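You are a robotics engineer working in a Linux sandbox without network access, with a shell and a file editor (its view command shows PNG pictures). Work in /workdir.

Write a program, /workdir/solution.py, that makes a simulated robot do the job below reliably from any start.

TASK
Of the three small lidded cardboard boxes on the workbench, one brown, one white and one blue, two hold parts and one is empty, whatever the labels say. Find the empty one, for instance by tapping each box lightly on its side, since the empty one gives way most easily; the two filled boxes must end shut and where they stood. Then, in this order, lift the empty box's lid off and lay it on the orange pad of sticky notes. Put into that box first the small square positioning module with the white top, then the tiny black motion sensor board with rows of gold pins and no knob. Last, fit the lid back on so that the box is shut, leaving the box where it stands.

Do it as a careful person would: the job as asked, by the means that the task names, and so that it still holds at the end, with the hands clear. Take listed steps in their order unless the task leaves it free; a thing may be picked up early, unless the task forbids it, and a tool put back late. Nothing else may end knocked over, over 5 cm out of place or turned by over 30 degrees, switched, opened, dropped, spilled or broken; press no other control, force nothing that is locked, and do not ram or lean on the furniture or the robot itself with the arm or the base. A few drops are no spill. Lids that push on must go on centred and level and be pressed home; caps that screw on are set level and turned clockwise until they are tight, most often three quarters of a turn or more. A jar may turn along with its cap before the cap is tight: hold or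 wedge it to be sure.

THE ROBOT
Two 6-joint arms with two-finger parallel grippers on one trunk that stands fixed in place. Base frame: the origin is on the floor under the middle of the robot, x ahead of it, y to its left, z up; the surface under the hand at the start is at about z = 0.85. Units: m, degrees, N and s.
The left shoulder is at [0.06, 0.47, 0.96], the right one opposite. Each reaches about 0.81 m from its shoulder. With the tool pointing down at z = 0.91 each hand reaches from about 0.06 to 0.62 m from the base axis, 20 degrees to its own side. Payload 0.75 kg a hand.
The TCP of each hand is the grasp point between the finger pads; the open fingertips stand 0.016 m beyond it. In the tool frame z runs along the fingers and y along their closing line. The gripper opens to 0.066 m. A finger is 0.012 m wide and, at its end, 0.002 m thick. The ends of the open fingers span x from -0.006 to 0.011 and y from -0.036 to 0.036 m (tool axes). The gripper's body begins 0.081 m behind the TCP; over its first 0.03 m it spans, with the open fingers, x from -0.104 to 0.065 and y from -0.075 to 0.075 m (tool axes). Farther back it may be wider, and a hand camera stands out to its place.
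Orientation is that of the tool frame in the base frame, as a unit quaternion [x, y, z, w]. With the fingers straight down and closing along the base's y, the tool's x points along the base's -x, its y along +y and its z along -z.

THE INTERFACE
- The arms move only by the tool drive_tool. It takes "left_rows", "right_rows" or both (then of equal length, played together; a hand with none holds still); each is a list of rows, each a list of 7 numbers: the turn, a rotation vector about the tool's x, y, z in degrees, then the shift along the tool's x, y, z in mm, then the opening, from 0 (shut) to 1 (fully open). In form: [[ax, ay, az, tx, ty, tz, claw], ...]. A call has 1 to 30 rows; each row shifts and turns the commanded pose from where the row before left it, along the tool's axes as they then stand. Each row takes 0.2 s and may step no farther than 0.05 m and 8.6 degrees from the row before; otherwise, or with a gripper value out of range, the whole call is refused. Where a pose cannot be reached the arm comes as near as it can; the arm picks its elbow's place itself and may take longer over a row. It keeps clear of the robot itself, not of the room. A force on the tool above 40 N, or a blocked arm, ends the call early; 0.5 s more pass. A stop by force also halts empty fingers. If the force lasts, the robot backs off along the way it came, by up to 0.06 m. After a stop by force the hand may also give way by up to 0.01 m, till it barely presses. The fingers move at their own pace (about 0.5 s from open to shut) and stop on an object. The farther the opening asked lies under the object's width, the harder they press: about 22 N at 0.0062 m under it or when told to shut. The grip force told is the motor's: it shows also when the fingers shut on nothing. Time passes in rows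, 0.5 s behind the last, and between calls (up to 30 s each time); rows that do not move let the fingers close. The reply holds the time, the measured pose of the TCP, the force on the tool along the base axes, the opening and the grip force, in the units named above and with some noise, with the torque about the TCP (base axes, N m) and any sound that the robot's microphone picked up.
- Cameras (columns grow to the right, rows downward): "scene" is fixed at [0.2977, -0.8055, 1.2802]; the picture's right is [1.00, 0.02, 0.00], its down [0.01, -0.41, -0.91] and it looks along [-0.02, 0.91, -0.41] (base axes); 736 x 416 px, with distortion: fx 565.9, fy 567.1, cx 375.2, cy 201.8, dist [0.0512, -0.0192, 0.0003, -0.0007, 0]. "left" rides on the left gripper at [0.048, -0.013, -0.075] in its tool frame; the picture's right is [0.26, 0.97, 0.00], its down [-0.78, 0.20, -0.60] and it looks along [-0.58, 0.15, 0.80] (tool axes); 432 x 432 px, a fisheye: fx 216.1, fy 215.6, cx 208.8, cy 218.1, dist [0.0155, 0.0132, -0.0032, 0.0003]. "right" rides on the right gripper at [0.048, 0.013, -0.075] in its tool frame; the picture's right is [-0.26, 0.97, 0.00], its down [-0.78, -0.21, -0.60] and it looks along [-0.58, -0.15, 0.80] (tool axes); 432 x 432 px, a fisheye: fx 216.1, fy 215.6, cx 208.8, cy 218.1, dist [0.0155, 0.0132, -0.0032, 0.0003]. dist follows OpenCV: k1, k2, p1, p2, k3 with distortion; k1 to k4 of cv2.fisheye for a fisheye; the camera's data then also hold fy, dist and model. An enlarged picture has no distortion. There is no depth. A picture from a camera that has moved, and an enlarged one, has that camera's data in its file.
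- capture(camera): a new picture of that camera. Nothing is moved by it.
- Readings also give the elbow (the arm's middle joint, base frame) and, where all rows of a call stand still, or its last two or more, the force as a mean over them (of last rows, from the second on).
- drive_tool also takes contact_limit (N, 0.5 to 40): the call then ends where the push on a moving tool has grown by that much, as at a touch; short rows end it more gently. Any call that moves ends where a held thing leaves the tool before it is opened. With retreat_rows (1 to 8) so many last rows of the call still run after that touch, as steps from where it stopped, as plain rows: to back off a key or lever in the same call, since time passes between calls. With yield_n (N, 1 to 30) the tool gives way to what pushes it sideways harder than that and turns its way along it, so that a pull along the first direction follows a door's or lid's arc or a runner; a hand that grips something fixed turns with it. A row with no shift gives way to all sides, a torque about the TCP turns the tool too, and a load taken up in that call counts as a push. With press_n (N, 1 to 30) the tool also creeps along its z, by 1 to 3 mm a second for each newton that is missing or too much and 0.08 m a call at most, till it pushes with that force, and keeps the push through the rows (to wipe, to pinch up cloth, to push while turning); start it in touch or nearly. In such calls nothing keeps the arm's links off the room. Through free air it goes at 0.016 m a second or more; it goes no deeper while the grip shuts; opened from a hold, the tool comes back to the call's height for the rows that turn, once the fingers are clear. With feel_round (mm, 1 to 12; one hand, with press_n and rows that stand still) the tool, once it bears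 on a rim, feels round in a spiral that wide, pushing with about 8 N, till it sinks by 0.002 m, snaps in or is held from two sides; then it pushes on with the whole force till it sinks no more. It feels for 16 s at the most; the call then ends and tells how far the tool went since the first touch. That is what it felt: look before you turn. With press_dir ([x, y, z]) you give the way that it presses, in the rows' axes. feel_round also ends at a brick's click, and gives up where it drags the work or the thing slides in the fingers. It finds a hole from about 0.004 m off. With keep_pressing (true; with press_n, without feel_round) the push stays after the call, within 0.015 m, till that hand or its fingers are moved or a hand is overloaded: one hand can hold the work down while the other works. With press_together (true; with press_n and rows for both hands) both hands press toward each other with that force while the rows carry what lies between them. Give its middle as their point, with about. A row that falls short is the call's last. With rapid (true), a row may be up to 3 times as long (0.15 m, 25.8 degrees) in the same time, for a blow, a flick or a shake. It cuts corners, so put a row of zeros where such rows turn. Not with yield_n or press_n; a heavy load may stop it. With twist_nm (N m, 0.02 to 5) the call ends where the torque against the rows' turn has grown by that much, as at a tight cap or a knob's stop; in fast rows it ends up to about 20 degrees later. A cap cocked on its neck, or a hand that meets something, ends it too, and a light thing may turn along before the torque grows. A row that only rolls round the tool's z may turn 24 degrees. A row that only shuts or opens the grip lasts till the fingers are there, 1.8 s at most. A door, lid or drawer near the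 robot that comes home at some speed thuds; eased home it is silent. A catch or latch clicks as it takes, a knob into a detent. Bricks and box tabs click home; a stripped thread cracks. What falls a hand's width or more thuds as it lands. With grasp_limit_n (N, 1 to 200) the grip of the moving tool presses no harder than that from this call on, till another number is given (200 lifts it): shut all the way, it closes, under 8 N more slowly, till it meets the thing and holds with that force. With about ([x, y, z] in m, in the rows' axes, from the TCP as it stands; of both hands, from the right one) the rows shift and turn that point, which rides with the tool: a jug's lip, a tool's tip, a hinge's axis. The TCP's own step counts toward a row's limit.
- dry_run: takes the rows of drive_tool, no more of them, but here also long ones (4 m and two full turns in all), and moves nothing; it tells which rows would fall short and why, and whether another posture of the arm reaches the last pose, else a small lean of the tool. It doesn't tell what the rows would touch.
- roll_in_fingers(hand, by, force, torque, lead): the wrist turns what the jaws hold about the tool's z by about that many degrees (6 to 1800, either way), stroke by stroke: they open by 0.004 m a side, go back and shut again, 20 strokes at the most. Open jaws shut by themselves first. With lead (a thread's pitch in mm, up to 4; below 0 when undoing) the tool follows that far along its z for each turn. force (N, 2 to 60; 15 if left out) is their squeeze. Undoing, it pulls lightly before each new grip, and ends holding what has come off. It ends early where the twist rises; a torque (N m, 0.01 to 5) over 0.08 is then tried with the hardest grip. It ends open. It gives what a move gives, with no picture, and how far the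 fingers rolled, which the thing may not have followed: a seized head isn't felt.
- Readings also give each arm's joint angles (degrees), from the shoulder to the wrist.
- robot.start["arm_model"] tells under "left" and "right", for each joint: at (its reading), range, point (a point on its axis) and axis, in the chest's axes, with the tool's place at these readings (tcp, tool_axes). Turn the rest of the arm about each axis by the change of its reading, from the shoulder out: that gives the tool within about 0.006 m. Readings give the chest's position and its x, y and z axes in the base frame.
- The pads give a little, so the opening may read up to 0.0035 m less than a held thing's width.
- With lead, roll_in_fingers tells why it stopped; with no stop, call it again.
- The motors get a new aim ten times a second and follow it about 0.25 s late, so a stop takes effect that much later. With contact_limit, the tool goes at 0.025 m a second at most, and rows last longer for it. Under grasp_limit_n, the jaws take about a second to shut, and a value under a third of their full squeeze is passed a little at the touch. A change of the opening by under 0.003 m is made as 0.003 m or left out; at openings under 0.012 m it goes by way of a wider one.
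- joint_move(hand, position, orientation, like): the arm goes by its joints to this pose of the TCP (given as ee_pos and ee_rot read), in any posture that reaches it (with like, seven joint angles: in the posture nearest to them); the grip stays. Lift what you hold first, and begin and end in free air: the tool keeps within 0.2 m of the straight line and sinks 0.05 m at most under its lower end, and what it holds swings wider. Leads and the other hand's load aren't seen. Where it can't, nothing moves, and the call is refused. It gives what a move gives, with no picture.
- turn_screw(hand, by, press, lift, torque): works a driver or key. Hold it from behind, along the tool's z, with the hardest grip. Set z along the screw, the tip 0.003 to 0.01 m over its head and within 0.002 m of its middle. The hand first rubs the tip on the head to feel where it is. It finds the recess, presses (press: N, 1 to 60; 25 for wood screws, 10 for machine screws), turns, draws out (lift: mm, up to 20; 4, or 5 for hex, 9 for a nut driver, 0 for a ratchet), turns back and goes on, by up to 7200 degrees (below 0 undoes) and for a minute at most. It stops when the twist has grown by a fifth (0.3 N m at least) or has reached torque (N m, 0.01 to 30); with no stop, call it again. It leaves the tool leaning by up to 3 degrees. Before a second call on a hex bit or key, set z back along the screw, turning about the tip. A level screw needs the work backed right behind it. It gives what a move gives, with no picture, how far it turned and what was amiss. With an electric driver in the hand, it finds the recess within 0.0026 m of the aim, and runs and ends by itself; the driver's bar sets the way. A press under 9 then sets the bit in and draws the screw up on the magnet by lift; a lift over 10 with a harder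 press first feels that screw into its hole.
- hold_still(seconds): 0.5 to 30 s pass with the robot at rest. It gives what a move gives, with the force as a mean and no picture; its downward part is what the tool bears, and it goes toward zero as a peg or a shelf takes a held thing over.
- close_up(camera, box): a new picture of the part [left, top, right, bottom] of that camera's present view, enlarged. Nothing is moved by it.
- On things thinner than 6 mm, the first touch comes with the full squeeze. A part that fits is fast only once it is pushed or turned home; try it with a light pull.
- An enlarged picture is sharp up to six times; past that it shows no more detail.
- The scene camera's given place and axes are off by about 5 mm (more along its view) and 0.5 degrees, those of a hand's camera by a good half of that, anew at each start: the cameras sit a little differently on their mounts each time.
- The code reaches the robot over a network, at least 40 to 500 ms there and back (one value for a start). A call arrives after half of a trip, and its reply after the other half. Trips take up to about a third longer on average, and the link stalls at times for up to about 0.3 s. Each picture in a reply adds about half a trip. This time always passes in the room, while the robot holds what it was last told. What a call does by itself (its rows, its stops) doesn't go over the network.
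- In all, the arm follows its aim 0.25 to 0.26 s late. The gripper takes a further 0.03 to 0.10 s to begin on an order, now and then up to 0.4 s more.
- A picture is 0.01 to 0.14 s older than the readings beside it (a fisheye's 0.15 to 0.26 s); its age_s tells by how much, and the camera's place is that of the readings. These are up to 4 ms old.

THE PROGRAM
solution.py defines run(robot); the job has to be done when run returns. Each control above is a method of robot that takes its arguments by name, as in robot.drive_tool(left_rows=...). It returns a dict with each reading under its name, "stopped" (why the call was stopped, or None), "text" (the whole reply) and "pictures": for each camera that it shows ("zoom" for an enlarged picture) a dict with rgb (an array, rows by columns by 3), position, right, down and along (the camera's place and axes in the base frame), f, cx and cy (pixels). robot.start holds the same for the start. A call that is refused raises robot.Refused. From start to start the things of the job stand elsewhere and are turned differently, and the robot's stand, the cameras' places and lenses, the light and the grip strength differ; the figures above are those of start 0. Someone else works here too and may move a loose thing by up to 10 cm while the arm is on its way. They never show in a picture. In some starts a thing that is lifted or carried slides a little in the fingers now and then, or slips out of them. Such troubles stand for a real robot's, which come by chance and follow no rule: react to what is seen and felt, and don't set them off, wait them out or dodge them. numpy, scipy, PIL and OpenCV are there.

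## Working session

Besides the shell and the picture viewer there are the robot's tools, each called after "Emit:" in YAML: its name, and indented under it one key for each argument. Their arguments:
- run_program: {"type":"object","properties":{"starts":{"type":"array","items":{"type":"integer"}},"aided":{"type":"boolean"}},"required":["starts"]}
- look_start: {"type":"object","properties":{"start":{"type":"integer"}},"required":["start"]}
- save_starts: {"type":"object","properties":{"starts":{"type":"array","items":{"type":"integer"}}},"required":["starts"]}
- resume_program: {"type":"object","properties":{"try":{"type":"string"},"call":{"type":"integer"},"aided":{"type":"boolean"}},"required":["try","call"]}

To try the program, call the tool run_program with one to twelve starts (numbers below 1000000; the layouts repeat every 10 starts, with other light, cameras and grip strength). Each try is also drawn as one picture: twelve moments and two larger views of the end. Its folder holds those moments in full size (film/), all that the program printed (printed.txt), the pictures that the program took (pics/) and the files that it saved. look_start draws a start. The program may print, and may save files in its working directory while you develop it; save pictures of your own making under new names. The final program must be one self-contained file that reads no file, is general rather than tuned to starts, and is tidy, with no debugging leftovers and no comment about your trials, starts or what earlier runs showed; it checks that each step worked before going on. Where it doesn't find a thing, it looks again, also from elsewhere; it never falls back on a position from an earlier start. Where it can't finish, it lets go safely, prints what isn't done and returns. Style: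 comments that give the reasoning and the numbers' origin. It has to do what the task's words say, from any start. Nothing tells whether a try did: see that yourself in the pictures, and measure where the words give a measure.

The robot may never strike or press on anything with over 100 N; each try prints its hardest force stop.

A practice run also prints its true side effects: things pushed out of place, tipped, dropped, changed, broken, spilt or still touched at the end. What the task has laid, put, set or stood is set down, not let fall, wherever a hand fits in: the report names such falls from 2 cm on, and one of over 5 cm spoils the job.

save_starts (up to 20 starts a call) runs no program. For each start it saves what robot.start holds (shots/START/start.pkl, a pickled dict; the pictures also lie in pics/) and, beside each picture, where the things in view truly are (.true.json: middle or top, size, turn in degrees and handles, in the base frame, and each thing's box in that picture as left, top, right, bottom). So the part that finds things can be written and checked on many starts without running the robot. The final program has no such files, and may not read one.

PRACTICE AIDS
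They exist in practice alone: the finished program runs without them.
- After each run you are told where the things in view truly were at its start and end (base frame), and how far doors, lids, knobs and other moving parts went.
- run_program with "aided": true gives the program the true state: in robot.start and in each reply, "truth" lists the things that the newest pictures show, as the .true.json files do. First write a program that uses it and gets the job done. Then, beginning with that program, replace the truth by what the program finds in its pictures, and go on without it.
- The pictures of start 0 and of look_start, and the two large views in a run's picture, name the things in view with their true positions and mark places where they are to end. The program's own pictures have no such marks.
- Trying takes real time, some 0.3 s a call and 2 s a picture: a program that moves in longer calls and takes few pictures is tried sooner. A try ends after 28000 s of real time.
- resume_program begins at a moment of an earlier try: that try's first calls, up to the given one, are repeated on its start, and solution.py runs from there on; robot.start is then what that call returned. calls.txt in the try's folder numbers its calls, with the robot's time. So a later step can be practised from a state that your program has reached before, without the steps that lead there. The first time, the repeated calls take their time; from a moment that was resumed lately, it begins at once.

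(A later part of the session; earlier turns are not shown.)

View /workdir/dev/m1.png

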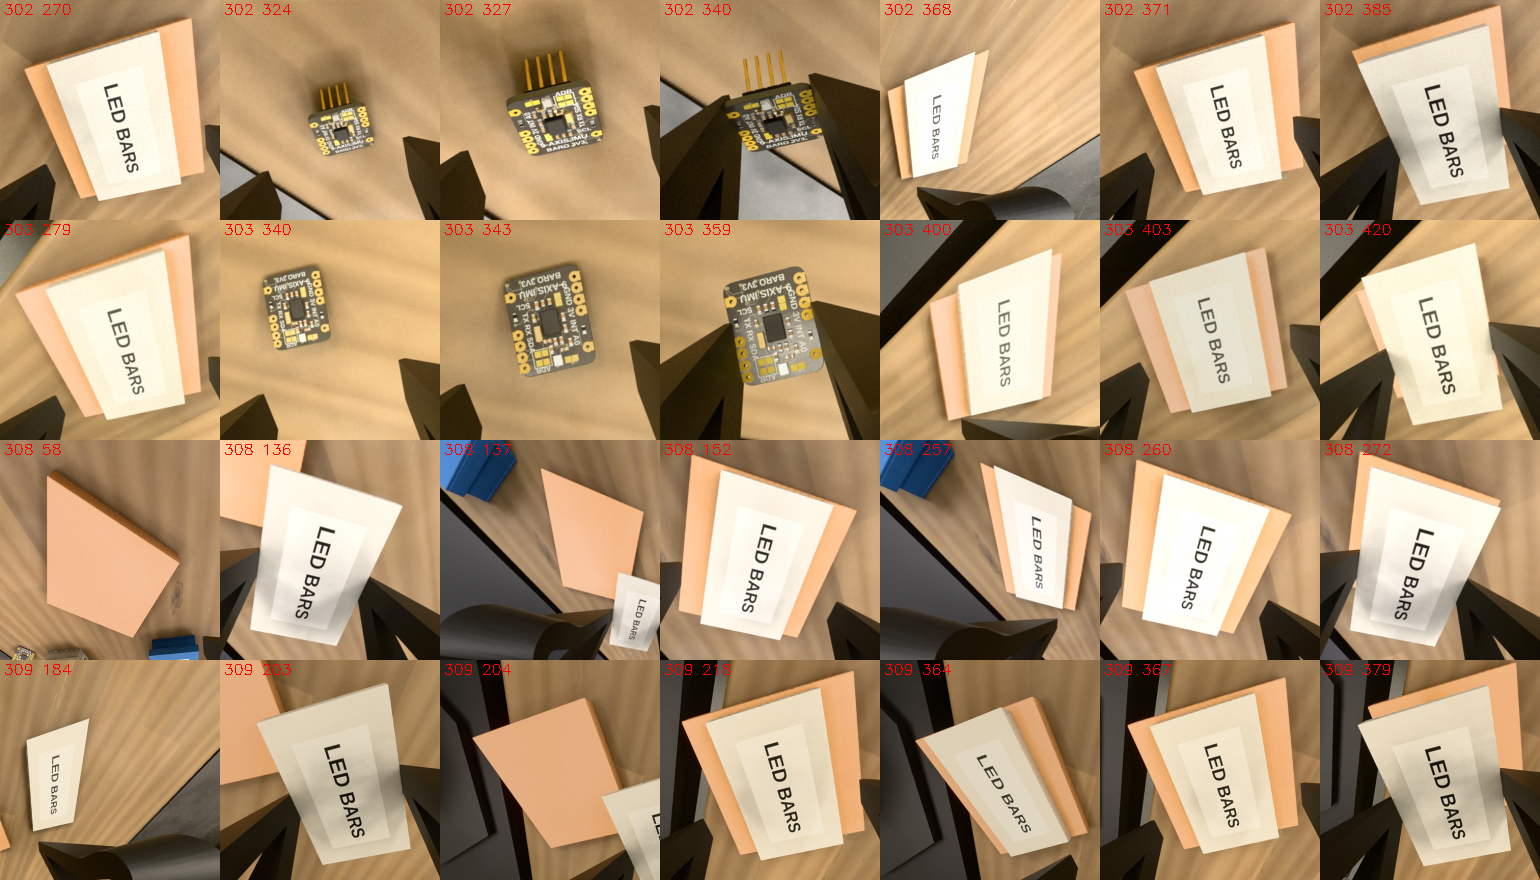

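```bash
cd /workdir; cmp solution.py dev/final_088.py && echo identical; wc -l solution.py; python3 -m py_compile solution.py && echo compiles; grep -n -i -E "open\(|truth|pickle|imwrite|np\.save|np\.load|\.json|start [0-9]|trial|earlier run|debug" solution.py | head -20; sed -n 1,70p solution.py
```

```text
identical
1569 solution.py
compiles
"""Packs a positioning module and a motion sensor board into the empty one of three lidded boxes.

The boxes weigh a few grams, and the arms' force readings hold newtons of friction, so a tap tells nothing.
Instead a lid is lifted and the box is looked into: a filled box is shut again, the empty one's lid goes on
the pad. Then the two parts go in, one at each end, and the lid is fitted back on.

Everything is found with the hand cameras, by fitting its known outline to enlarged pictures. The arms'
readings are some degrees off, so each thing is measured anew just before it is touched, and the lids and
the pad, which lie level at known heights, keep each arm's frame true. Every step ends with a look at its
result. After a slip, a miss or a thing that was moved, the step begins again with a search.
"""

from itertools import product

import cv2
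import numpy as np
from scipy.ndimage import gaussian_filter1d, map_coordinates
from scipy.optimize import least_squares
from scipy.spatial.transform import Rotation

MM = 0.001
DEG = np.pi / 180
UP = np.array([0.0, 0.0, 1.0])

# The things of the job: length, width and height. A thing's pose is that of the middle of its top.
BENCH = 0.85
BOX = np.array([70, 44, 21.5]) * MM
LID = np.array([74, 48, 8]) * MM
LABEL = np.array([54, 30, 0]) * MM
PAD = np.array([76, 76, 10]) * MM
MODULE = np.array([22, 22, 6]) * MM
MODULE_TOP = np.array([17.6, 17.6, 0]) * MM
MODULE_SHIELD = np.array([17.2, 14.7, 0]) * MM
SENSOR = np.array([23.5, 18, 13]) * MM
SENSOR_BOARD = np.array([22, 18, 1.2]) * MM
CARD = 1.5 * MM                     # thickness of the boxes' walls and floors
SHUT_TOP = BENCH + BOX[2] + CARD    # top of a lid that is fully on

CARRY = SHUT_TOP + 22 * MM          # of the fingertips: a load clears the boxes, and has not far to fall
LOOK = 28 * MM                      # how far over a grasp the hand takes its last look
HOVER = 14 * MM                     # and where it lines up, with the fingertips still over the thing
RELEASE = 4.5 * MM                  # how much the fingers open inside the box; 3 mm is the least they do


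class Trouble(Exception):
    """A step did not work out; the message says what was seen or felt."""


# ---------------------------------------------------------------- geometry

def turn(vector):
    return Rotation.from_rotvec(vector).as_matrix()


def turn_vector(matrix):
    return Rotation.from_matrix(matrix).as_rotvec()


def unit(v):
    return v / np.linalg.norm(v, axis=-1, keepdims=True)


def apart(a, b):
    """Level distance between two points."""
    return np.hypot(a[0] - b[0], a[1] - b[1])


class Pose:
    """A place p and axes R. Calling it maps points from these axes to the outer ones."""
```

Emit:
run_program:
  starts: [312,313,314,315,316,317,318,319,320,321]
  aided: false

```text
start 312: the program ran to its end; ended at 561 s after 396 calls; force stops 0; side effects: none; picture: runs/089_start312/film.png
truly, at the start (base frame, m): 
truly, at the end (base frame, m): box lid middle [0.379, -0.041, 0.869], turned -90.0 degrees; sticky notes middle [0.312, -0.309, 0.855], turned 141.0 degrees; parts box middle [0.379, -0.04, 0.861], turned -90.0 degrees; motion sensor board middle [0.382, -0.023, 0.858], turned 180.0 degrees; brass tip cleaner middle [0.56, -0.51, 0.863], turned -90.0 degrees; solder wire middle [0.538, -0.602, 0.876]; iron cord middle [0.551, -0.582, 0.857]; solder spool middle [0.57, -0.605, 0.888], turned to -0.0 degrees (shut 0.0, open 360.0); soldering iron middle [0.629, -0.425, 0.891], turned 0.0 degrees; box lid middle [0.28, 0.121, 0.869], turned -90.0 degrees; parts box middle [0.28, 0.121, 0.861], turned -90.0 degrees; solder reel stand middle [0.57, -0.605, 0.874], turned -90.0 degrees; test probe middle [0.615, 0.365, 0.857], turned -90.0 degrees; red lead middle [0.503, 0.145, 0.865]; header board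 middle [0.63, -0.295, 0.858], turned -90.0 degrees; iron rest middle [0.657, -0.425, 0.876], turned -90.0 degrees
truly, parts that move: solder spool turns from 0 (shut) to 360 (open) degrees: -0 at the start, -0 to -0 on the way, -0 at the end; servo tester switch turns from -12 (shut) to 12 (open) degrees: -12 at the start, -12 to -12 on the way, -12 at the end; servo tester dial turns from -90 (shut) to 90 (open) degrees: 0 at the start, 0 to 0 on the way, 0 at the end; encoder knob turns from 0 (shut) to 360 (open) degrees: 0 at the start, 0 to 0 on the way, 0 at the end
Trouble: the white lid is not where it was expected.
The white box is empty.
Trouble: the positioning module is not where it was expected.
Trouble: the motion sensor board is not where it was expected.
Done: both parts are in the white box, and all three boxes are shut.

start 313: the program ran to its end; ended at 682 s after 405 calls; force stops 0; side effects: none; picture: runs/089_start313/film.png
truly, at the start (base frame, m): box lid middle [0.38, 0.044, 0.869], turned -90.0 degrees; sticky notes middle [0.256, -0.132, 0.855], turned -22.0 degrees; positioning module middle [0.328, 0.102, 0.853], turned 42.0 degrees; parts box middle [0.38, 0.044, 0.861], turned -90.0 degrees; motion sensor board middle [0.392, -0.116, 0.856], turned -65.0 degrees; box lid middle [0.25, 0.044, 0.869], turned -90.0 degrees; box lid middle [0.28, 0.204, 0.869], turned -90.0 degrees; parts box middle [0.25, 0.044, 0.861], turned -90.0 degrees; parts box middle [0.28, 0.204, 0.861], turned -90.0 degrees; black lead middle [0.499, -0.083, 0.864]; red lead middle [0.503, 0.095, 0.865]; encoder knob middle [0.509, -0.031, 0.875], turned to 0.0 degrees (shut 0.0, open 360.0); rotary encoder middle [0.513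, -0.031, 0.859], turned -87.0 degrees; display module middle [0.513, 0.016, 0.854], turned -88.0 degrees; charger board middle [0.516, -0.01, 0.854], turned -89.0 degrees; servo lead middle [0.561, -0.117, 0.856]
truly, at the end (base frame, m): box lid middle [0.379, 0.044, 0.869], turned -90.0 degrees; sticky notes middle [0.256, -0.132, 0.855], turned -22.0 degrees; positioning module middle [0.381, 0.033, 0.855], turned 1.0 degrees; parts box middle [0.38, 0.044, 0.861], turned -90.0 degrees; motion sensor board middle [0.38, 0.063, 0.858], turned -96.0 degrees; box lid middle [0.28, 0.204, 0.869], turned -90.0 degrees; parts box middle [0.28, 0.204, 0.861], turned -90.0 degrees; probe lead middle [0.542, 0.474, 0.857]; brass tip cleaner middle [0.56, -0.56, 0.863], turned -90.0 degrees; solder wire middle [0.538, -0.652, 0.876]; soldering iron middle [0.629, -0.475, 0.891], turned 0.0 degrees; iron cord middle [0.552, -0.632, 0.857]; probe lead middle [0.61, 0.445, 0.86]; solder spool middle [0.57, -0.655, 0.888], turned to -0.0 degrees (shut 0.0, open 360.0); solder reel stand middle [0.57, -0.655, 0.874], turned -90.0 degrees; header board middle [0.63, -0.345, 0.858], turned -90.0 degrees
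truly, parts that move: encoder knob turns from 0 (shut) to 360 (open) degrees: 0 at the start, 0 to 0 on the way, 0 at the end; solder spool turns from 0 (shut) to 360 (open) degrees: -0 at the start, -0 to -0 on the way, -0 at the end; plus contact spring slides from 0 (shut) to 2 (open) mm: -0 at the start, -0 to -0 on the way, -0 at the end
The white box is empty.
Trouble: the left arm was stopped: stopped in row 10 (left hand): the held thing left the tool; the commanded pose is now the measured one.
Done: both parts are in the white box, and all three boxes are shut.

start 314: the program ran to its end; ended at 388 s after 257 calls; force stops 0; side effects: none; picture: runs/089_start314/film.png
truly, at the start (base frame, m): 
truly, at the end (base frame, m): box lid middle [0.379, 0.112, 0.869], turned -90.0 degrees; sticky notes middle [0.315, -0.007, 0.855], turned -66.0 degrees; positioning module middle [0.38, 0.103, 0.855], turned 180.0 degrees; parts box middle [0.379, 0.112, 0.861], turned -90.0 degrees; motion sensor board middle [0.377, 0.127, 0.858], turned -91.0 degrees; box lid middle [0.28, 0.271, 0.869], turned -90.0 degrees; parts box middle [0.28, 0.271, 0.861], turned -90.0 degrees; probe lead middle [0.542, 0.424, 0.857]; brass tip cleaner middle [0.56, -0.61, 0.863], turned -90.0 degrees; soldering iron middle [0.629, -0.525, 0.891], turned 0.0 degrees; probe lead middle [0.61, 0.395, 0.86]; box lid middle [0.25, 0.111, 0.869], turned -90.0 degrees; parts box middle [0.25, 0.111, 0.861], turned -90.0 degrees; header board middle [0.63, -0.395, 0.858], turned -90.0 degrees; iron cord middle [0.551, -0.682, 0.857]; solder spool middle [0.57, -0.705, 0.888], turned to -0.0 degrees (shut 0.0, open 360.0)
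truly, parts that move: encoder knob turns from 0 (shut) to 360 (open) degrees: 0 at the start, 0 to 0 on the way, 0 at the end; solder spool turns from 0 (shut) to 360 (open) degrees: -0 at the start, -0 to -0 on the way, -0 at the end
The white box is empty.
Done: both parts are in the white box, and all three boxes are shut.

start 315: the program ran to its end; ended at 467 s after 320 calls; force stops 0; side effects: none; picture: runs/089_start315/film.png
truly, at the start (base frame, m): 
truly, at the end (base frame, m): box lid middle [0.38, -0.057, 0.869], turned -89.0 degrees; sticky notes middle [0.239, -0.156, 0.855], turned -21.0 degrees; positioning module middle [0.38, -0.047, 0.855], turned 91.0 degrees; parts box middle [0.38, -0.056, 0.861], turned -89.0 degrees; probe lead middle [0.542, 0.524, 0.857]; brass tip cleaner middle [0.56, -0.51, 0.863], turned -90.0 degrees; solder wire middle [0.538, -0.602, 0.876]; iron cord middle [0.551, -0.582, 0.857]; solder spool middle [0.57, -0.605, 0.888], turned to -0.0 degrees (shut 0.0, open 360.0); soldering iron middle [0.629, -0.425, 0.891], turned 0.0 degrees; solder reel stand middle [0.57, -0.605, 0.874], turned -90.0 degrees; probe lead middle [0.61, 0.495, 0.86]; box lid middle [0.28, 0.105, 0.869], turned -90.0 degrees; test probe middle [0.615, 0.365, 0.857], turned -90.0 degrees; parts box middle [0.28, 0.105, 0.861], turned -90.0 degrees; red lead middle [0.503, 0.145, 0.865]
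truly, parts that move: servo tester switch turns from -12 (shut) to 12 (open) degrees: -12 at the start, -12 to -12 on the way, -12 at the end; servo tester dial turns from -90 (shut) to 90 (open) degrees: 0 at the start, 0 to 0 on the way, 0 at the end; solder spool turns from 0 (shut) to 360 (open) degrees: -0 at the start, -0 to -0 on the way, -0 at the end; encoder knob turns from 0 (shut) to 360 (open) degrees: 0 at the start, 0 to 0 on the way, 0 at the end
The white box is empty.
Done: both parts are in the white box, and all three boxes are shut.

start 316: the program ran to its end; ended at 439 s after 289 calls; force stops 0; side effects: none; picture: runs/089_start316/film.png
truly, at the start (base frame, m): box lid middle [0.38, 0.191, 0.869], turned -90.0 degrees; sticky notes middle [0.305, 0.008, 0.855], turned -172.0 degrees; positioning module middle [0.421, 0.283, 0.853], turned -79.0 degrees; parts box middle [0.38, 0.191, 0.861], turned -90.0 degrees; motion sensor board middle [0.407, 0.111, 0.856], turned 137.0 degrees; brass tip cleaner middle [0.56, -0.56, 0.863], turned -90.0 degrees; box lid middle [0.28, 0.351, 0.869], turned -90.0 degrees; soldering iron middle [0.629, -0.475, 0.891], turned 0.0 degrees; box lid middle [0.25, 0.191, 0.869], turned -90.0 degrees; parts box middle [0.28, 0.351, 0.861], turned -90.0 degrees; solder wire middle [0.538, -0.652, 0.876]; iron cord middle [0.552, -0.632, 0.857]; parts box middle [0.25, 0.191, 0.861], turned -90.0 degrees; solder spool middle [0.57, -0.655, 0.888], turned to -0.0 degrees (shut 0.0, open 360.0); solder reel stand middle [0.57, -0.655, 0.874], turned -90.0 degrees; header board middle [0.63, -0.345, 0.858], turned -90.0 degrees
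truly, at the end (base frame, m): box lid middle [0.381, 0.189, 0.869], turned -90.0 degrees; sticky notes middle [0.305, 0.008, 0.855], turned -172.0 degrees; positioning module middle [0.383, 0.179, 0.855], turned -90.0 degrees; parts box middle [0.382, 0.189, 0.861], turned -90.0 degrees; motion sensor board middle [0.383, 0.205, 0.858], turned 180.0 degrees; box lid middle [0.28, 0.351, 0.869], turned -90.0 degrees; parts box middle [0.28, 0.351, 0.861], turned -90.0 degrees; box lid middle [0.25, 0.191, 0.869], turned -90.0 degrees; parts box middle [0.25, 0.191, 0.861], turned -90.0 degrees; probe lead middle [0.542, 0.474, 0.857]; brass tip cleaner middle [0.56, -0.56, 0.863], turned -90.0 degrees; solder wire middle [0.538, -0.652, 0.876]; soldering iron middle [0.629, -0.475, 0.891], turned 0.0 degrees; probe lead middle [0.61, 0.445, 0.86]; iron cord middle [0.552, -0.632, 0.857]; solder spool middle [0.57, -0.655, 0.888], turned to -0.0 degrees (shut 0.0, open 360.0)
truly, parts that move: solder spool turns from 0 (shut) to 360 (open) degrees: -0 at the start, -0 to -0 on the way, -0 at the end; encoder knob turns from 0 (shut) to 360 (open) degrees: 0 at the start, 0 to 0 on the way, 0 at the end
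The white box is empty.
Done: both parts are in the white box, and all three boxes are shut.

start 317: the program ran to its end; ended at 570 s after 303 calls; force stops 0; side effects: none; picture: runs/089_start317/film.png
truly, at the start (base frame, m): 
truly, at the end (base frame, m): box lid middle [0.38, 0.237, 0.869], turned -90.0 degrees; sticky notes middle [0.238, -0.037, 0.855], turned -9.0 degrees; positioning module middle [0.383, 0.226, 0.855], turned 91.0 degrees; parts box middle [0.38, 0.236, 0.861], turned -90.0 degrees; motion sensor board middle [0.379, 0.25, 0.858], turned -90.0 degrees; box lid middle [0.28, 0.397, 0.869], turned -90.0 degrees; parts box middle [0.28, 0.397, 0.861], turned -90.0 degrees; box lid middle [0.25, 0.237, 0.869], turned -90.0 degrees; parts box middle [0.25, 0.237, 0.861], turned -90.0 degrees; probe lead middle [0.542, 0.524, 0.857]; brass tip cleaner middle [0.56, -0.51, 0.863], turned -90.0 degrees; iron cord middle [0.552, -0.582, 0.857]; solder spool middle [0.57, -0.605, 0.888], turned to -0.0 degrees (shut 0.0, open 360.0); soldering iron middle [0.629, -0.425, 0.891], turned 0.0 degrees; solder reel stand middle [0.57, -0.605, 0.874], turned -90.0 degrees; probe lead middle [0.61, 0.495, 0.86]
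truly, parts that move: solder spool turns from 0 (shut) to 360 (open) degrees: -0 at the start, -0 to -0 on the way, -0 at the end; servo tester switch turns from -12 (shut) to 12 (open) degrees: -12 at the start, -12 to -12 on the way, -12 at the end; servo tester dial turns from -90 (shut) to 90 (open) degrees: 0 at the start, 0 to 0 on the way, 0 at the end; encoder knob turns from 0 (shut) to 360 (open) degrees: 0 at the start, 0 to 0 on the way, 0 at the end
The white box is empty.
Done: both parts are in the white box, and all three boxes are shut.

start 318: the program ran to its end; ended at 817 s after 510 calls; force stops 0; side effects: none; picture: runs/089_start318/film.png
truly, at the start (base frame, m): box lid middle [0.38, 0.195, 0.869], turned -90.0 degrees; sticky notes middle [0.293, 0.091, 0.855], turned -40.0 degrees; positioning module middle [0.418, 0.274, 0.853], turned 63.0 degrees; parts box middle [0.38, 0.195, 0.861], turned -90.0 degrees; motion sensor board middle [0.433, 0.158, 0.856], turned -56.0 degrees; box lid middle [0.28, 0.355, 0.869], turned -90.0 degrees; brass tip cleaner middle [0.56, -0.56, 0.863], turned -90.0 degrees; parts box middle [0.28, 0.355, 0.861], turned -90.0 degrees; soldering iron middle [0.629, -0.475, 0.891], turned 0.0 degrees; iron cord middle [0.552, -0.632, 0.857]; solder spool middle [0.57, -0.655, 0.888], turned to -0.0 degrees (shut 0.0, open 360.0); header board middle [0.63, -0.345, 0.858], turned -90.0 degrees; box lid middle [0.25, 0.195, 0.869], turned -90.0 degrees; iron rest middle [0.657, -0.475, 0.876], turned -90.0 degrees; parts box middle [0.25, 0.195, 0.861], turned -90.0 degrees; servo plug middle [0.573, -0.236, 0.853], turned 0.0 degrees
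truly, at the end (base frame, m): box lid middle [0.382, 0.196, 0.869], turned -89.0 degrees; sticky notes middle [0.293, 0.091, 0.855], turned -40.0 degrees; positioning module middle [0.378, 0.207, 0.855], turned 91.0 degrees; parts box middle [0.382, 0.196, 0.861], turned -89.0 degrees; motion sensor board middle [0.384, 0.185, 0.858], turned 0.0 degrees; box lid middle [0.28, 0.355, 0.869], turned -90.0 degrees; parts box middle [0.28, 0.355, 0.861], turned -90.0 degrees; box lid middle [0.25, 0.195, 0.869], turned -90.0 degrees; parts box middle [0.25, 0.195, 0.861], turned -90.0 degrees; probe lead middle [0.542, 0.474, 0.857]; brass tip cleaner middle [0.56, -0.56, 0.863], turned -90.0 degrees; soldering iron middle [0.629, -0.475, 0.891], turned 0.0 degrees; iron cord middle [0.552, -0.632, 0.857]; probe lead middle [0.61, 0.445, 0.86]; solder spool middle [0.57, -0.655, 0.888], turned to -0.0 degrees (shut 0.0, open 360.0); solder reel stand middle [0.57, -0.655, 0.874], turned -90.0 degrees
truly, parts that move: solder spool turns from 0 (shut) to 360 (open) degrees: -0 at the start, -0 to -0 on the way, -0 at the end; encoder knob turns from 0 (shut) to 360 (open) degrees: 0 at the start, 0 to 0 on the way, 0 at the end; servo tester switch turns from -12 (shut) to 12 (open) degrees: -12 at the start, -12 to -12 on the way, -12 at the end; servo tester dial turns from -90 (shut) to 90 (open) degrees: 0 at the start, 0 to 0 on the way, 0 at the end
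The white box is empty.
Trouble: the left arm was stopped: stopped in row 5 (left hand): the held thing left the tool; the commanded pose is now the measured one.
Trouble: the left arm was stopped: stopped in row 6 (left hand): the held thing left the tool; the commanded pose is now the measured one.
Trouble: the left arm was stopped: stopped in row 8 (left hand): the held thing left the tool; the commanded pose is now the measured one.
Trouble: the white lid does not sit right on the white box.
Trouble: the left arm was stopped: stopped in row 7 (left hand): the held thing left the tool; the commanded pose is now the measured one.
Done: both parts are in the white box, and all three boxes are shut.

start 319: the program ran to its end; ended at 513 s after 321 calls; force stops 0; side effects: none; picture: runs/089_start319/film.png
truly, at the start (base frame, m): box lid middle [0.38, -0.19, 0.869], turned -90.0 degrees; sticky notes middle [0.239, -0.439, 0.855], turned -57.0 degrees; positioning module middle [0.434, -0.073, 0.853], turned 37.0 degrees; parts box middle [0.38, -0.19, 0.861], turned -90.0 degrees; motion sensor board middle [0.351, -0.277, 0.856], turned 148.0 degrees; probe lead middle [0.542, 0.424, 0.857]; box lid middle [0.25, -0.19, 0.869], turned -90.0 degrees; parts box middle [0.25, -0.19, 0.861], turned -90.0 degrees; probe lead middle [0.61, 0.395, 0.86]; meter dial middle [0.69, 0.45, 0.89], turned to -60.0 degrees (shut -60.0, open 60.0); servo plug middle [0.573, -0.286, 0.853], turned 0.0 degrees; hot plate switch middle [0.641, 0.647, 0.877], turned to -12.0 degrees (shut -12.0, open 12.0); multimeter middle [0.696, 0.45, 0.873], turned -90.0 degrees; black lead middle [0.499, -0.133, 0.864]; header board middle [0.63, -0.395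, 0.858], turned -90.0 degrees; soldering iron middle [0.629, -0.525, 0.891], turned 0.0 degrees
truly, at the end (base frame, m): box lid middle [0.38, -0.191, 0.869], turned -90.0 degrees; sticky notes middle [0.239, -0.439, 0.855], turned -57.0 degrees; parts box middle [0.381, -0.19, 0.861], turned -90.0 degrees; box lid middle [0.25, -0.19, 0.869], turned -90.0 degrees; probe lead middle [0.542, 0.424, 0.857]; parts box middle [0.25, -0.19, 0.861], turned -90.0 degrees; brass tip cleaner middle [0.56, -0.61, 0.863], turned -90.0 degrees; soldering iron middle [0.629, -0.525, 0.891], turned 0.0 degrees; probe lead middle [0.61, 0.395, 0.86]; servo plug middle [0.573, -0.286, 0.853], turned 0.0 degrees; solder wire middle [0.538, -0.702, 0.876]; header board middle [0.63, -0.395, 0.858], turned -90.0 degrees; iron cord middle [0.552, -0.682, 0.857]; solder spool middle [0.57, -0.705, 0.888], turned to -0.0 degrees (shut 0.0, open 360.0); test probe middle [0.615, 0.265, 0.857], turned -90.0 degrees; solder reel stand middle [0.57, -0.705, 0.874], turned -90.0 degrees
truly, parts that move: meter dial turns from -60 (shut) to 60 (open) degrees: -60 at the start, -60 to -60 on the way, -60 at the end; hot plate switch turns from -12 (shut) to 12 (open) degrees: -12 at the start, -12 to -12 on the way, -12 at the end; servo tester switch turns from -12 (shut) to 12 (open) degrees: -12 at the start, -12 to -12 on the way, -12 at the end; solder spool turns from 0 (shut) to 360 (open) degrees: -0 at the start, -0 to -0 on the way, -0 at the end; encoder knob turns from 0 (shut) to 360 (open) degrees: 0 at the start, 0 to 0 on the way, 0 at the end
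The white box is empty.
Done: both parts are in the white box, and all three boxes are shut.

start 320: the program ran to its end; ended at 498 s after 332 calls; force stops 0; side effects: none; picture: runs/089_start320/film.png
truly, at the start (base frame, m): box lid middle [0.43, -0.017, 0.869], turned -90.0 degrees; sticky notes middle [0.384, -0.257, 0.855], turned 122.0 degrees; positioning module middle [0.415, 0.071, 0.853], turned 20.0 degrees; parts box middle [0.43, -0.017, 0.861], turned -90.0 degrees; motion sensor board middle [0.426, -0.13, 0.856], turned 70.0 degrees; box lid middle [0.33, 0.143, 0.869], turned -90.0 degrees; box lid middle [0.3, -0.017, 0.869], turned -90.0 degrees; parts box middle [0.33, 0.143, 0.861], turned -90.0 degrees; parts box middle [0.3, -0.017, 0.861], turned -90.0 degrees; black lead middle [0.549, -0.033, 0.864]; servo plug middle [0.623, -0.186, 0.853], turned 0.0 degrees; encoder knob middle [0.559, 0.019, 0.875], turned to 0.0 degrees (shut 0.0, open 360.0); red lead middle [0.553, 0.145, 0.865]; servo lead middle [0.611, -0.068, 0.856]; display module middle [0.563, 0.066, 0.854], turned -88.0 degrees; rotary encoder middle [0.563, 0.019, 0.859], turned -87.0 degrees
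truly, at the end (base frame, m): box lid middle [0.428, -0.02, 0.869], turned -90.0 degrees; sticky notes middle [0.388, -0.255, 0.855], turned 123.0 degrees; positioning module middle [0.43, -0.034, 0.855], turned -1.0 degrees; parts box middle [0.429, -0.019, 0.861], turned -90.0 degrees; motion sensor board middle [0.43, -0.001, 0.858], turned 94.0 degrees; box lid middle [0.33, 0.143, 0.869], turned -90.0 degrees; parts box middle [0.33, 0.143, 0.861], turned -90.0 degrees; probe lead middle [0.592, 0.524, 0.857]; solder wire middle [0.588, -0.602, 0.876]; brass tip cleaner middle [0.61, -0.51, 0.863], turned -90.0 degrees; iron cord middle [0.601, -0.582, 0.857]; solder spool middle [0.62, -0.605, 0.888], turned to -0.0 degrees (shut 0.0, open 360.0); soldering iron middle [0.679, -0.425, 0.891], turned 0.0 degrees; solder reel stand middle [0.62, -0.605, 0.874], turned -90.0 degrees; probe lead middle [0.66, 0.495, 0.86]
truly, parts that move: encoder knob turns from 0 (shut) to 360 (open) degrees: 0 at the start, 0 to 0 on the way, 0 at the end; servo tester switch turns from -12 (shut) to 12 (open) degrees: -12 at the start, -12 to -12 on the way, -12 at the end; solder spool turns from 0 (shut) to 360 (open) degrees: -0 at the start, -0 to -0 on the way, -0 at the end; servo tester dial turns from -90 (shut) to 90 (open) degrees: 0 at the start, 0 to 0 on the way, 0 at the end
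The white box is empty.
Done: both parts are in the white box, and all three boxes are shut.

start 321: the program ran to its end; ended at 514 s after 354 calls; force stops 0; side effects: none; picture: runs/089_start321/film.png
truly, at the start (base frame, m): box lid middle [0.38, 0.039, 0.869], turned -90.0 degrees; sticky notes middle [0.293, -0.118, 0.855], turned 144.0 degrees; positioning module middle [0.432, 0.132, 0.853], turned -139.0 degrees; parts box middle [0.38, 0.039, 0.861], turned -90.0 degrees; motion sensor board middle [0.378, -0.123, 0.856], turned 39.0 degrees; box lid middle [0.28, 0.199, 0.869], turned -90.0 degrees; parts box middle [0.28, 0.199, 0.861], turned -90.0 degrees; box lid middle [0.25, 0.039, 0.869], turned -90.0 degrees; parts box middle [0.25, 0.039, 0.861], turned -90.0 degrees; red lead middle [0.503, 0.095, 0.865]; black lead middle [0.499, -0.083, 0.864]; encoder knob middle [0.509, -0.031, 0.875], turned to 0.0 degrees (shut 0.0, open 360.0); display module middle [0.513, 0.016, 0.854], turned -88.0 degrees; rotary encoder middle [0.513, -0.031, 0.859], turned -87.0 degrees; charger board middle [0.516, -0.01, 0.854], turned -89.0 degrees; servo lead middle [0.561, -0.118, 0.856]
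truly, at the end (base frame, m): box lid middle [0.38, 0.039, 0.869], turned -90.0 degrees; sticky notes middle [0.293, -0.118, 0.855], turned 144.0 degrees; positioning module middle [0.379, 0.03, 0.855], turned 179.0 degrees; parts box middle [0.38, 0.039, 0.861], turned -90.0 degrees; motion sensor board middle [0.38, 0.057, 0.858], turned 92.0 degrees; box lid middle [0.28, 0.199, 0.869], turned -90.0 degrees; parts box middle [0.28, 0.199, 0.861], turned -90.0 degrees; probe lead middle [0.542, 0.474, 0.857]; brass tip cleaner middle [0.56, -0.56, 0.863], turned -90.0 degrees; soldering iron middle [0.629, -0.475, 0.891], turned 0.0 degrees; iron cord middle [0.551, -0.632, 0.857]; probe lead middle [0.61, 0.445, 0.86]; solder spool middle [0.57, -0.655, 0.888], turned to -0.0 degrees (shut 0.0, open 360.0); solder reel stand middle [0.57, -0.655, 0.874], turned -90.0 degrees; test probe middle [0.615, 0.315, 0.857], turned -90.0 degrees; header board middle [0.63, -0.345, 0.858], turned -90.0 degrees
truly, parts that move: encoder knob turns from 0 (shut) to 360 (open) degrees: 0 at the start, 0 to 0 on the way, 0 at the end; meter dial turns from -60 (shut) to 60 (open) degrees: -60 at the start, -60 to -60 on the way, -60 at the end; solder spool turns from 0 (shut) to 360 (open) degrees: -0 at the start, -0 to -0 on the way, -0 at the end; servo tester switch turns from -12 (shut) to 12 (open) degrees: -12 at the start, -12 to -12 on the way, -12 at the end; servo tester dial turns from -90 (shut) to 90 (open) degrees: 0 at the start, 0 to 0 on the way, 0 at the end
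The white box is empty.
Done: both parts are in the white box, and all three boxes are shut.
```

```bash
cd /workdir/dev; cat inbox.py; echo ------; cat onpad.py; echo ------; cat pad.py; echo -----; python3 inbox.py 089; python3 pad.py 089; ls /workdir/runs/089_start319; ls /workdir/runs/089_start319/pics | wc -l
```

```text
# inbox.py RUN : the last looks into the open box before the lid goes on
import sys,glob,cv2; from mont import mont
num=lambda f:int(f.split('/')[-1].split('_')[0]); S=270; ims=[]
def sq(i,t):
    s=S/max(i.shape[:2]); i=cv2.resize(i,None,fx=s,fy=s,interpolation=cv2.INTER_AREA); cv2.putText(i,t,(3,14),0,.5,(0,0,255),1); return i
for r in sorted(glob.glob(f'/workdir/runs/{sys.argv[1]}_*')):
    z=sorted(glob.glob(r+'/pics/*_zoom.png'),key=num)
    ims.append(sq(cv2.imread(z[-8]),f'{r[-3:]} {num(z[-8])}'))
mont(ims,5,'m2.png')
------
# onpad.py RUN starts... : the close views from over the pad (last 5)
import sys,glob,json,cv2,numpy as np; from mont import mont
PADS={0:(.384,-.257),1:(.293,-.118),2:(.312,-.309),3:(.256,-.132),4:(.315,-.007),5:(.239,-.156),6:(.305,.008),7:(.238,-.037),8:(.293,.091),9:(.239,-.439)}
num=lambda f:int(f.split('/')[-1].split('_')[0]); ims=[]; S=220
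for s in sys.argv[2:]:
    r=f'/workdir/runs/{sys.argv[1]}_start{s}'; pad=PADS[int(s)%10]
    z=[f for f in sorted(glob.glob(r+'/pics/*_zoom.json'),key=num) for p in [json.load(open(f))['position']] if np.hypot(p[0]-pad[0],p[1]-pad[1])<.1 and p[2]<1.04]
    z=z[-7:]
    for f in z:
        i=cv2.imread(f[:-4]+'png'); k=S/max(i.shape[:2]); i=cv2.resize(i,None,fx=k,fy=k,interpolation=cv2.INTER_AREA); cv2.putText(i,f'{s} {num(f)}',(3,14),0,.5,(0,0,255),1); ims.append(i)
    ims+=[np.zeros((S,S,3),np.uint8)]*(7-len(z))
mont(ims,7,'m1.png')
------
# pad.py RUN : a frame from the middle of each try, where the lid should lie on the pad
import sys,glob,cv2; from mont import mont
ims=[]
for r in sorted(glob.glob(f'/workdir/runs/{sys.argv[1]}_*')):
    fs=sorted(glob.glob(r+'/film/*.png')); t=lambda f:int(f.split('_')[-1][:-5])
    f=min(fs,key=lambda f:abs(t(f)-.55*t(fs[-1])))
    i=cv2.imread(f)[140:380,170:490].copy(); cv2.putText(i,f'{r[-3:]} {t(f)}s',(3,14),0,.5,(0,0,255),1); ims.append(i)
mont(ims,5,'m1.png')
-----
calls.txt
film
film.png
pics
printed.txt
solution.py
154
```

View /workdir/dev/m2.png

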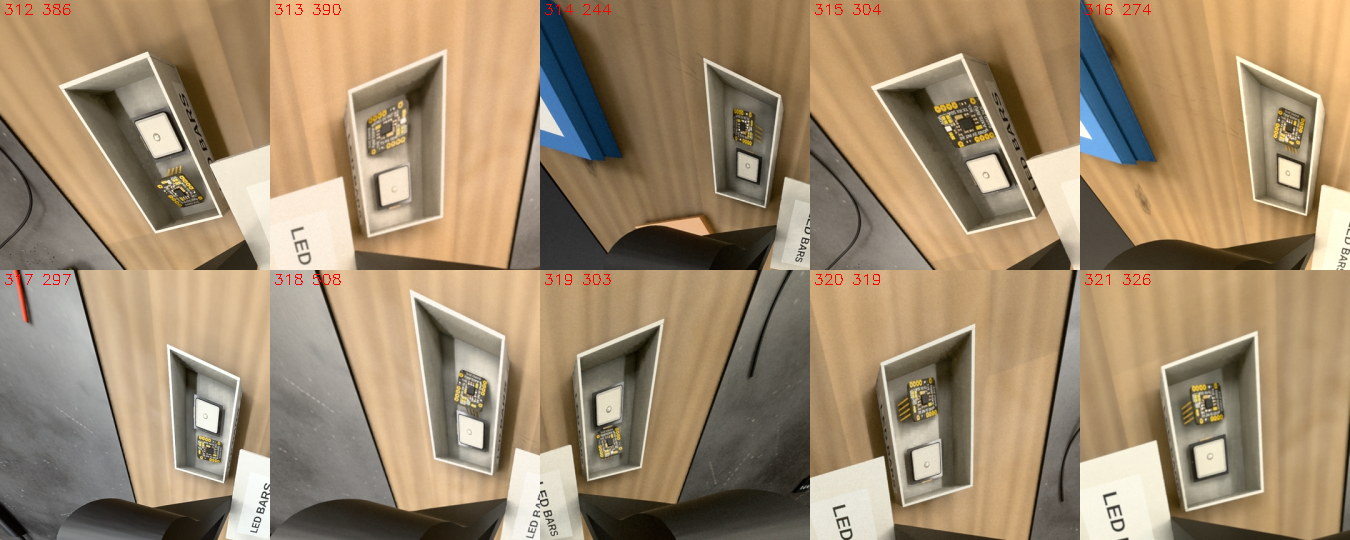

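View /workdir/dev/m1.png

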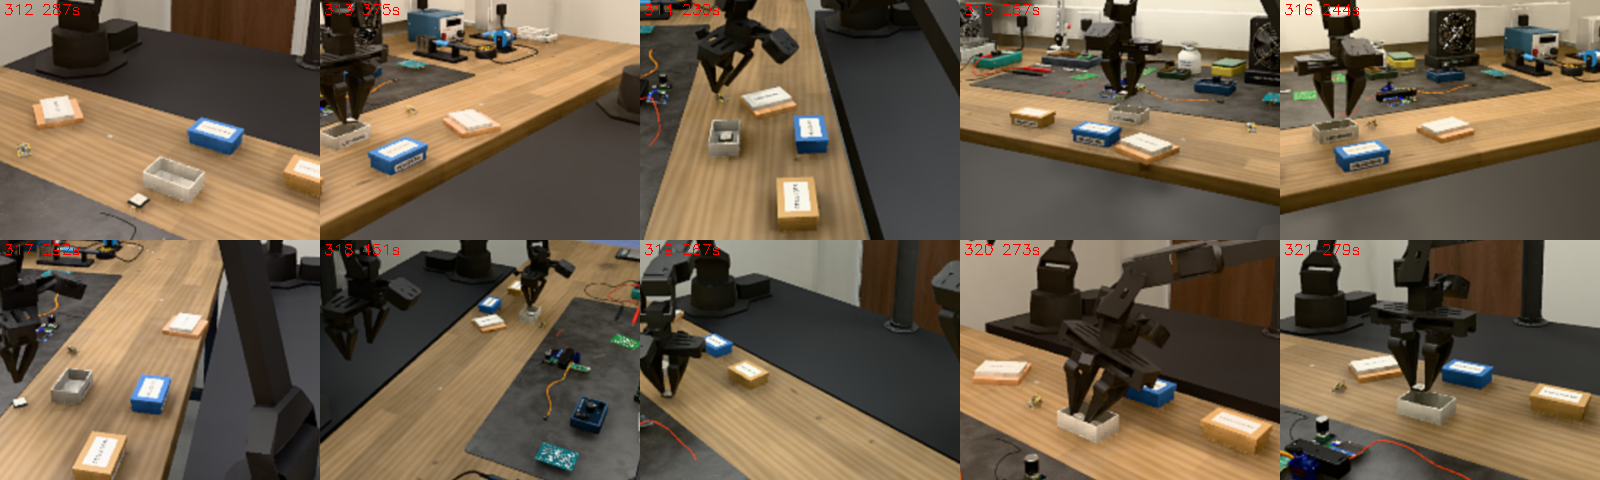

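```bash
cd /workdir/dev; python3 onpad.py 089 319 318 313 320; for s in 313 318; do echo == $s; grep -n -i "left the tool" /workdir/runs/089_start$s/calls.txt | cut -c1-220; tail -n 8 /workdir/runs/089_start$s/printed.txt | cut -c1-200; done; head -5 /workdir/runs/089_start318/calls.txt | cut -c1-200
```

```text
== 313
The white box is empty.
Trouble: the left arm was stopped: stopped in row 10 (left hand): the held thing left the tool; the commanded pose is now the measured one.
Done: both parts are in the white box, and all three boxes are shut.
== 318
The white box is empty.
Trouble: the left arm was stopped: stopped in row 5 (left hand): the held thing left the tool; the commanded pose is now the measured one.
Trouble: the left arm was stopped: stopped in row 6 (left hand): the held thing left the tool; the commanded pose is now the measured one.
Trouble: the left arm was stopped: stopped in row 8 (left hand): the held thing left the tool; the commanded pose is now the measured one.
Trouble: the white lid does not sit right on the white box.
Trouble: the left arm was stopped: stopped in row 7 (left hand): the held thing left the tool; the commanded pose is now the measured one.
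Done: both parts are in the white box, and all three boxes are shut.
1 1.1 s joint_move
2 2.3 s joint_move
3 4.5 s drive_tool
4 5.3 s drive_tool
5 6.1 s joint_move
```

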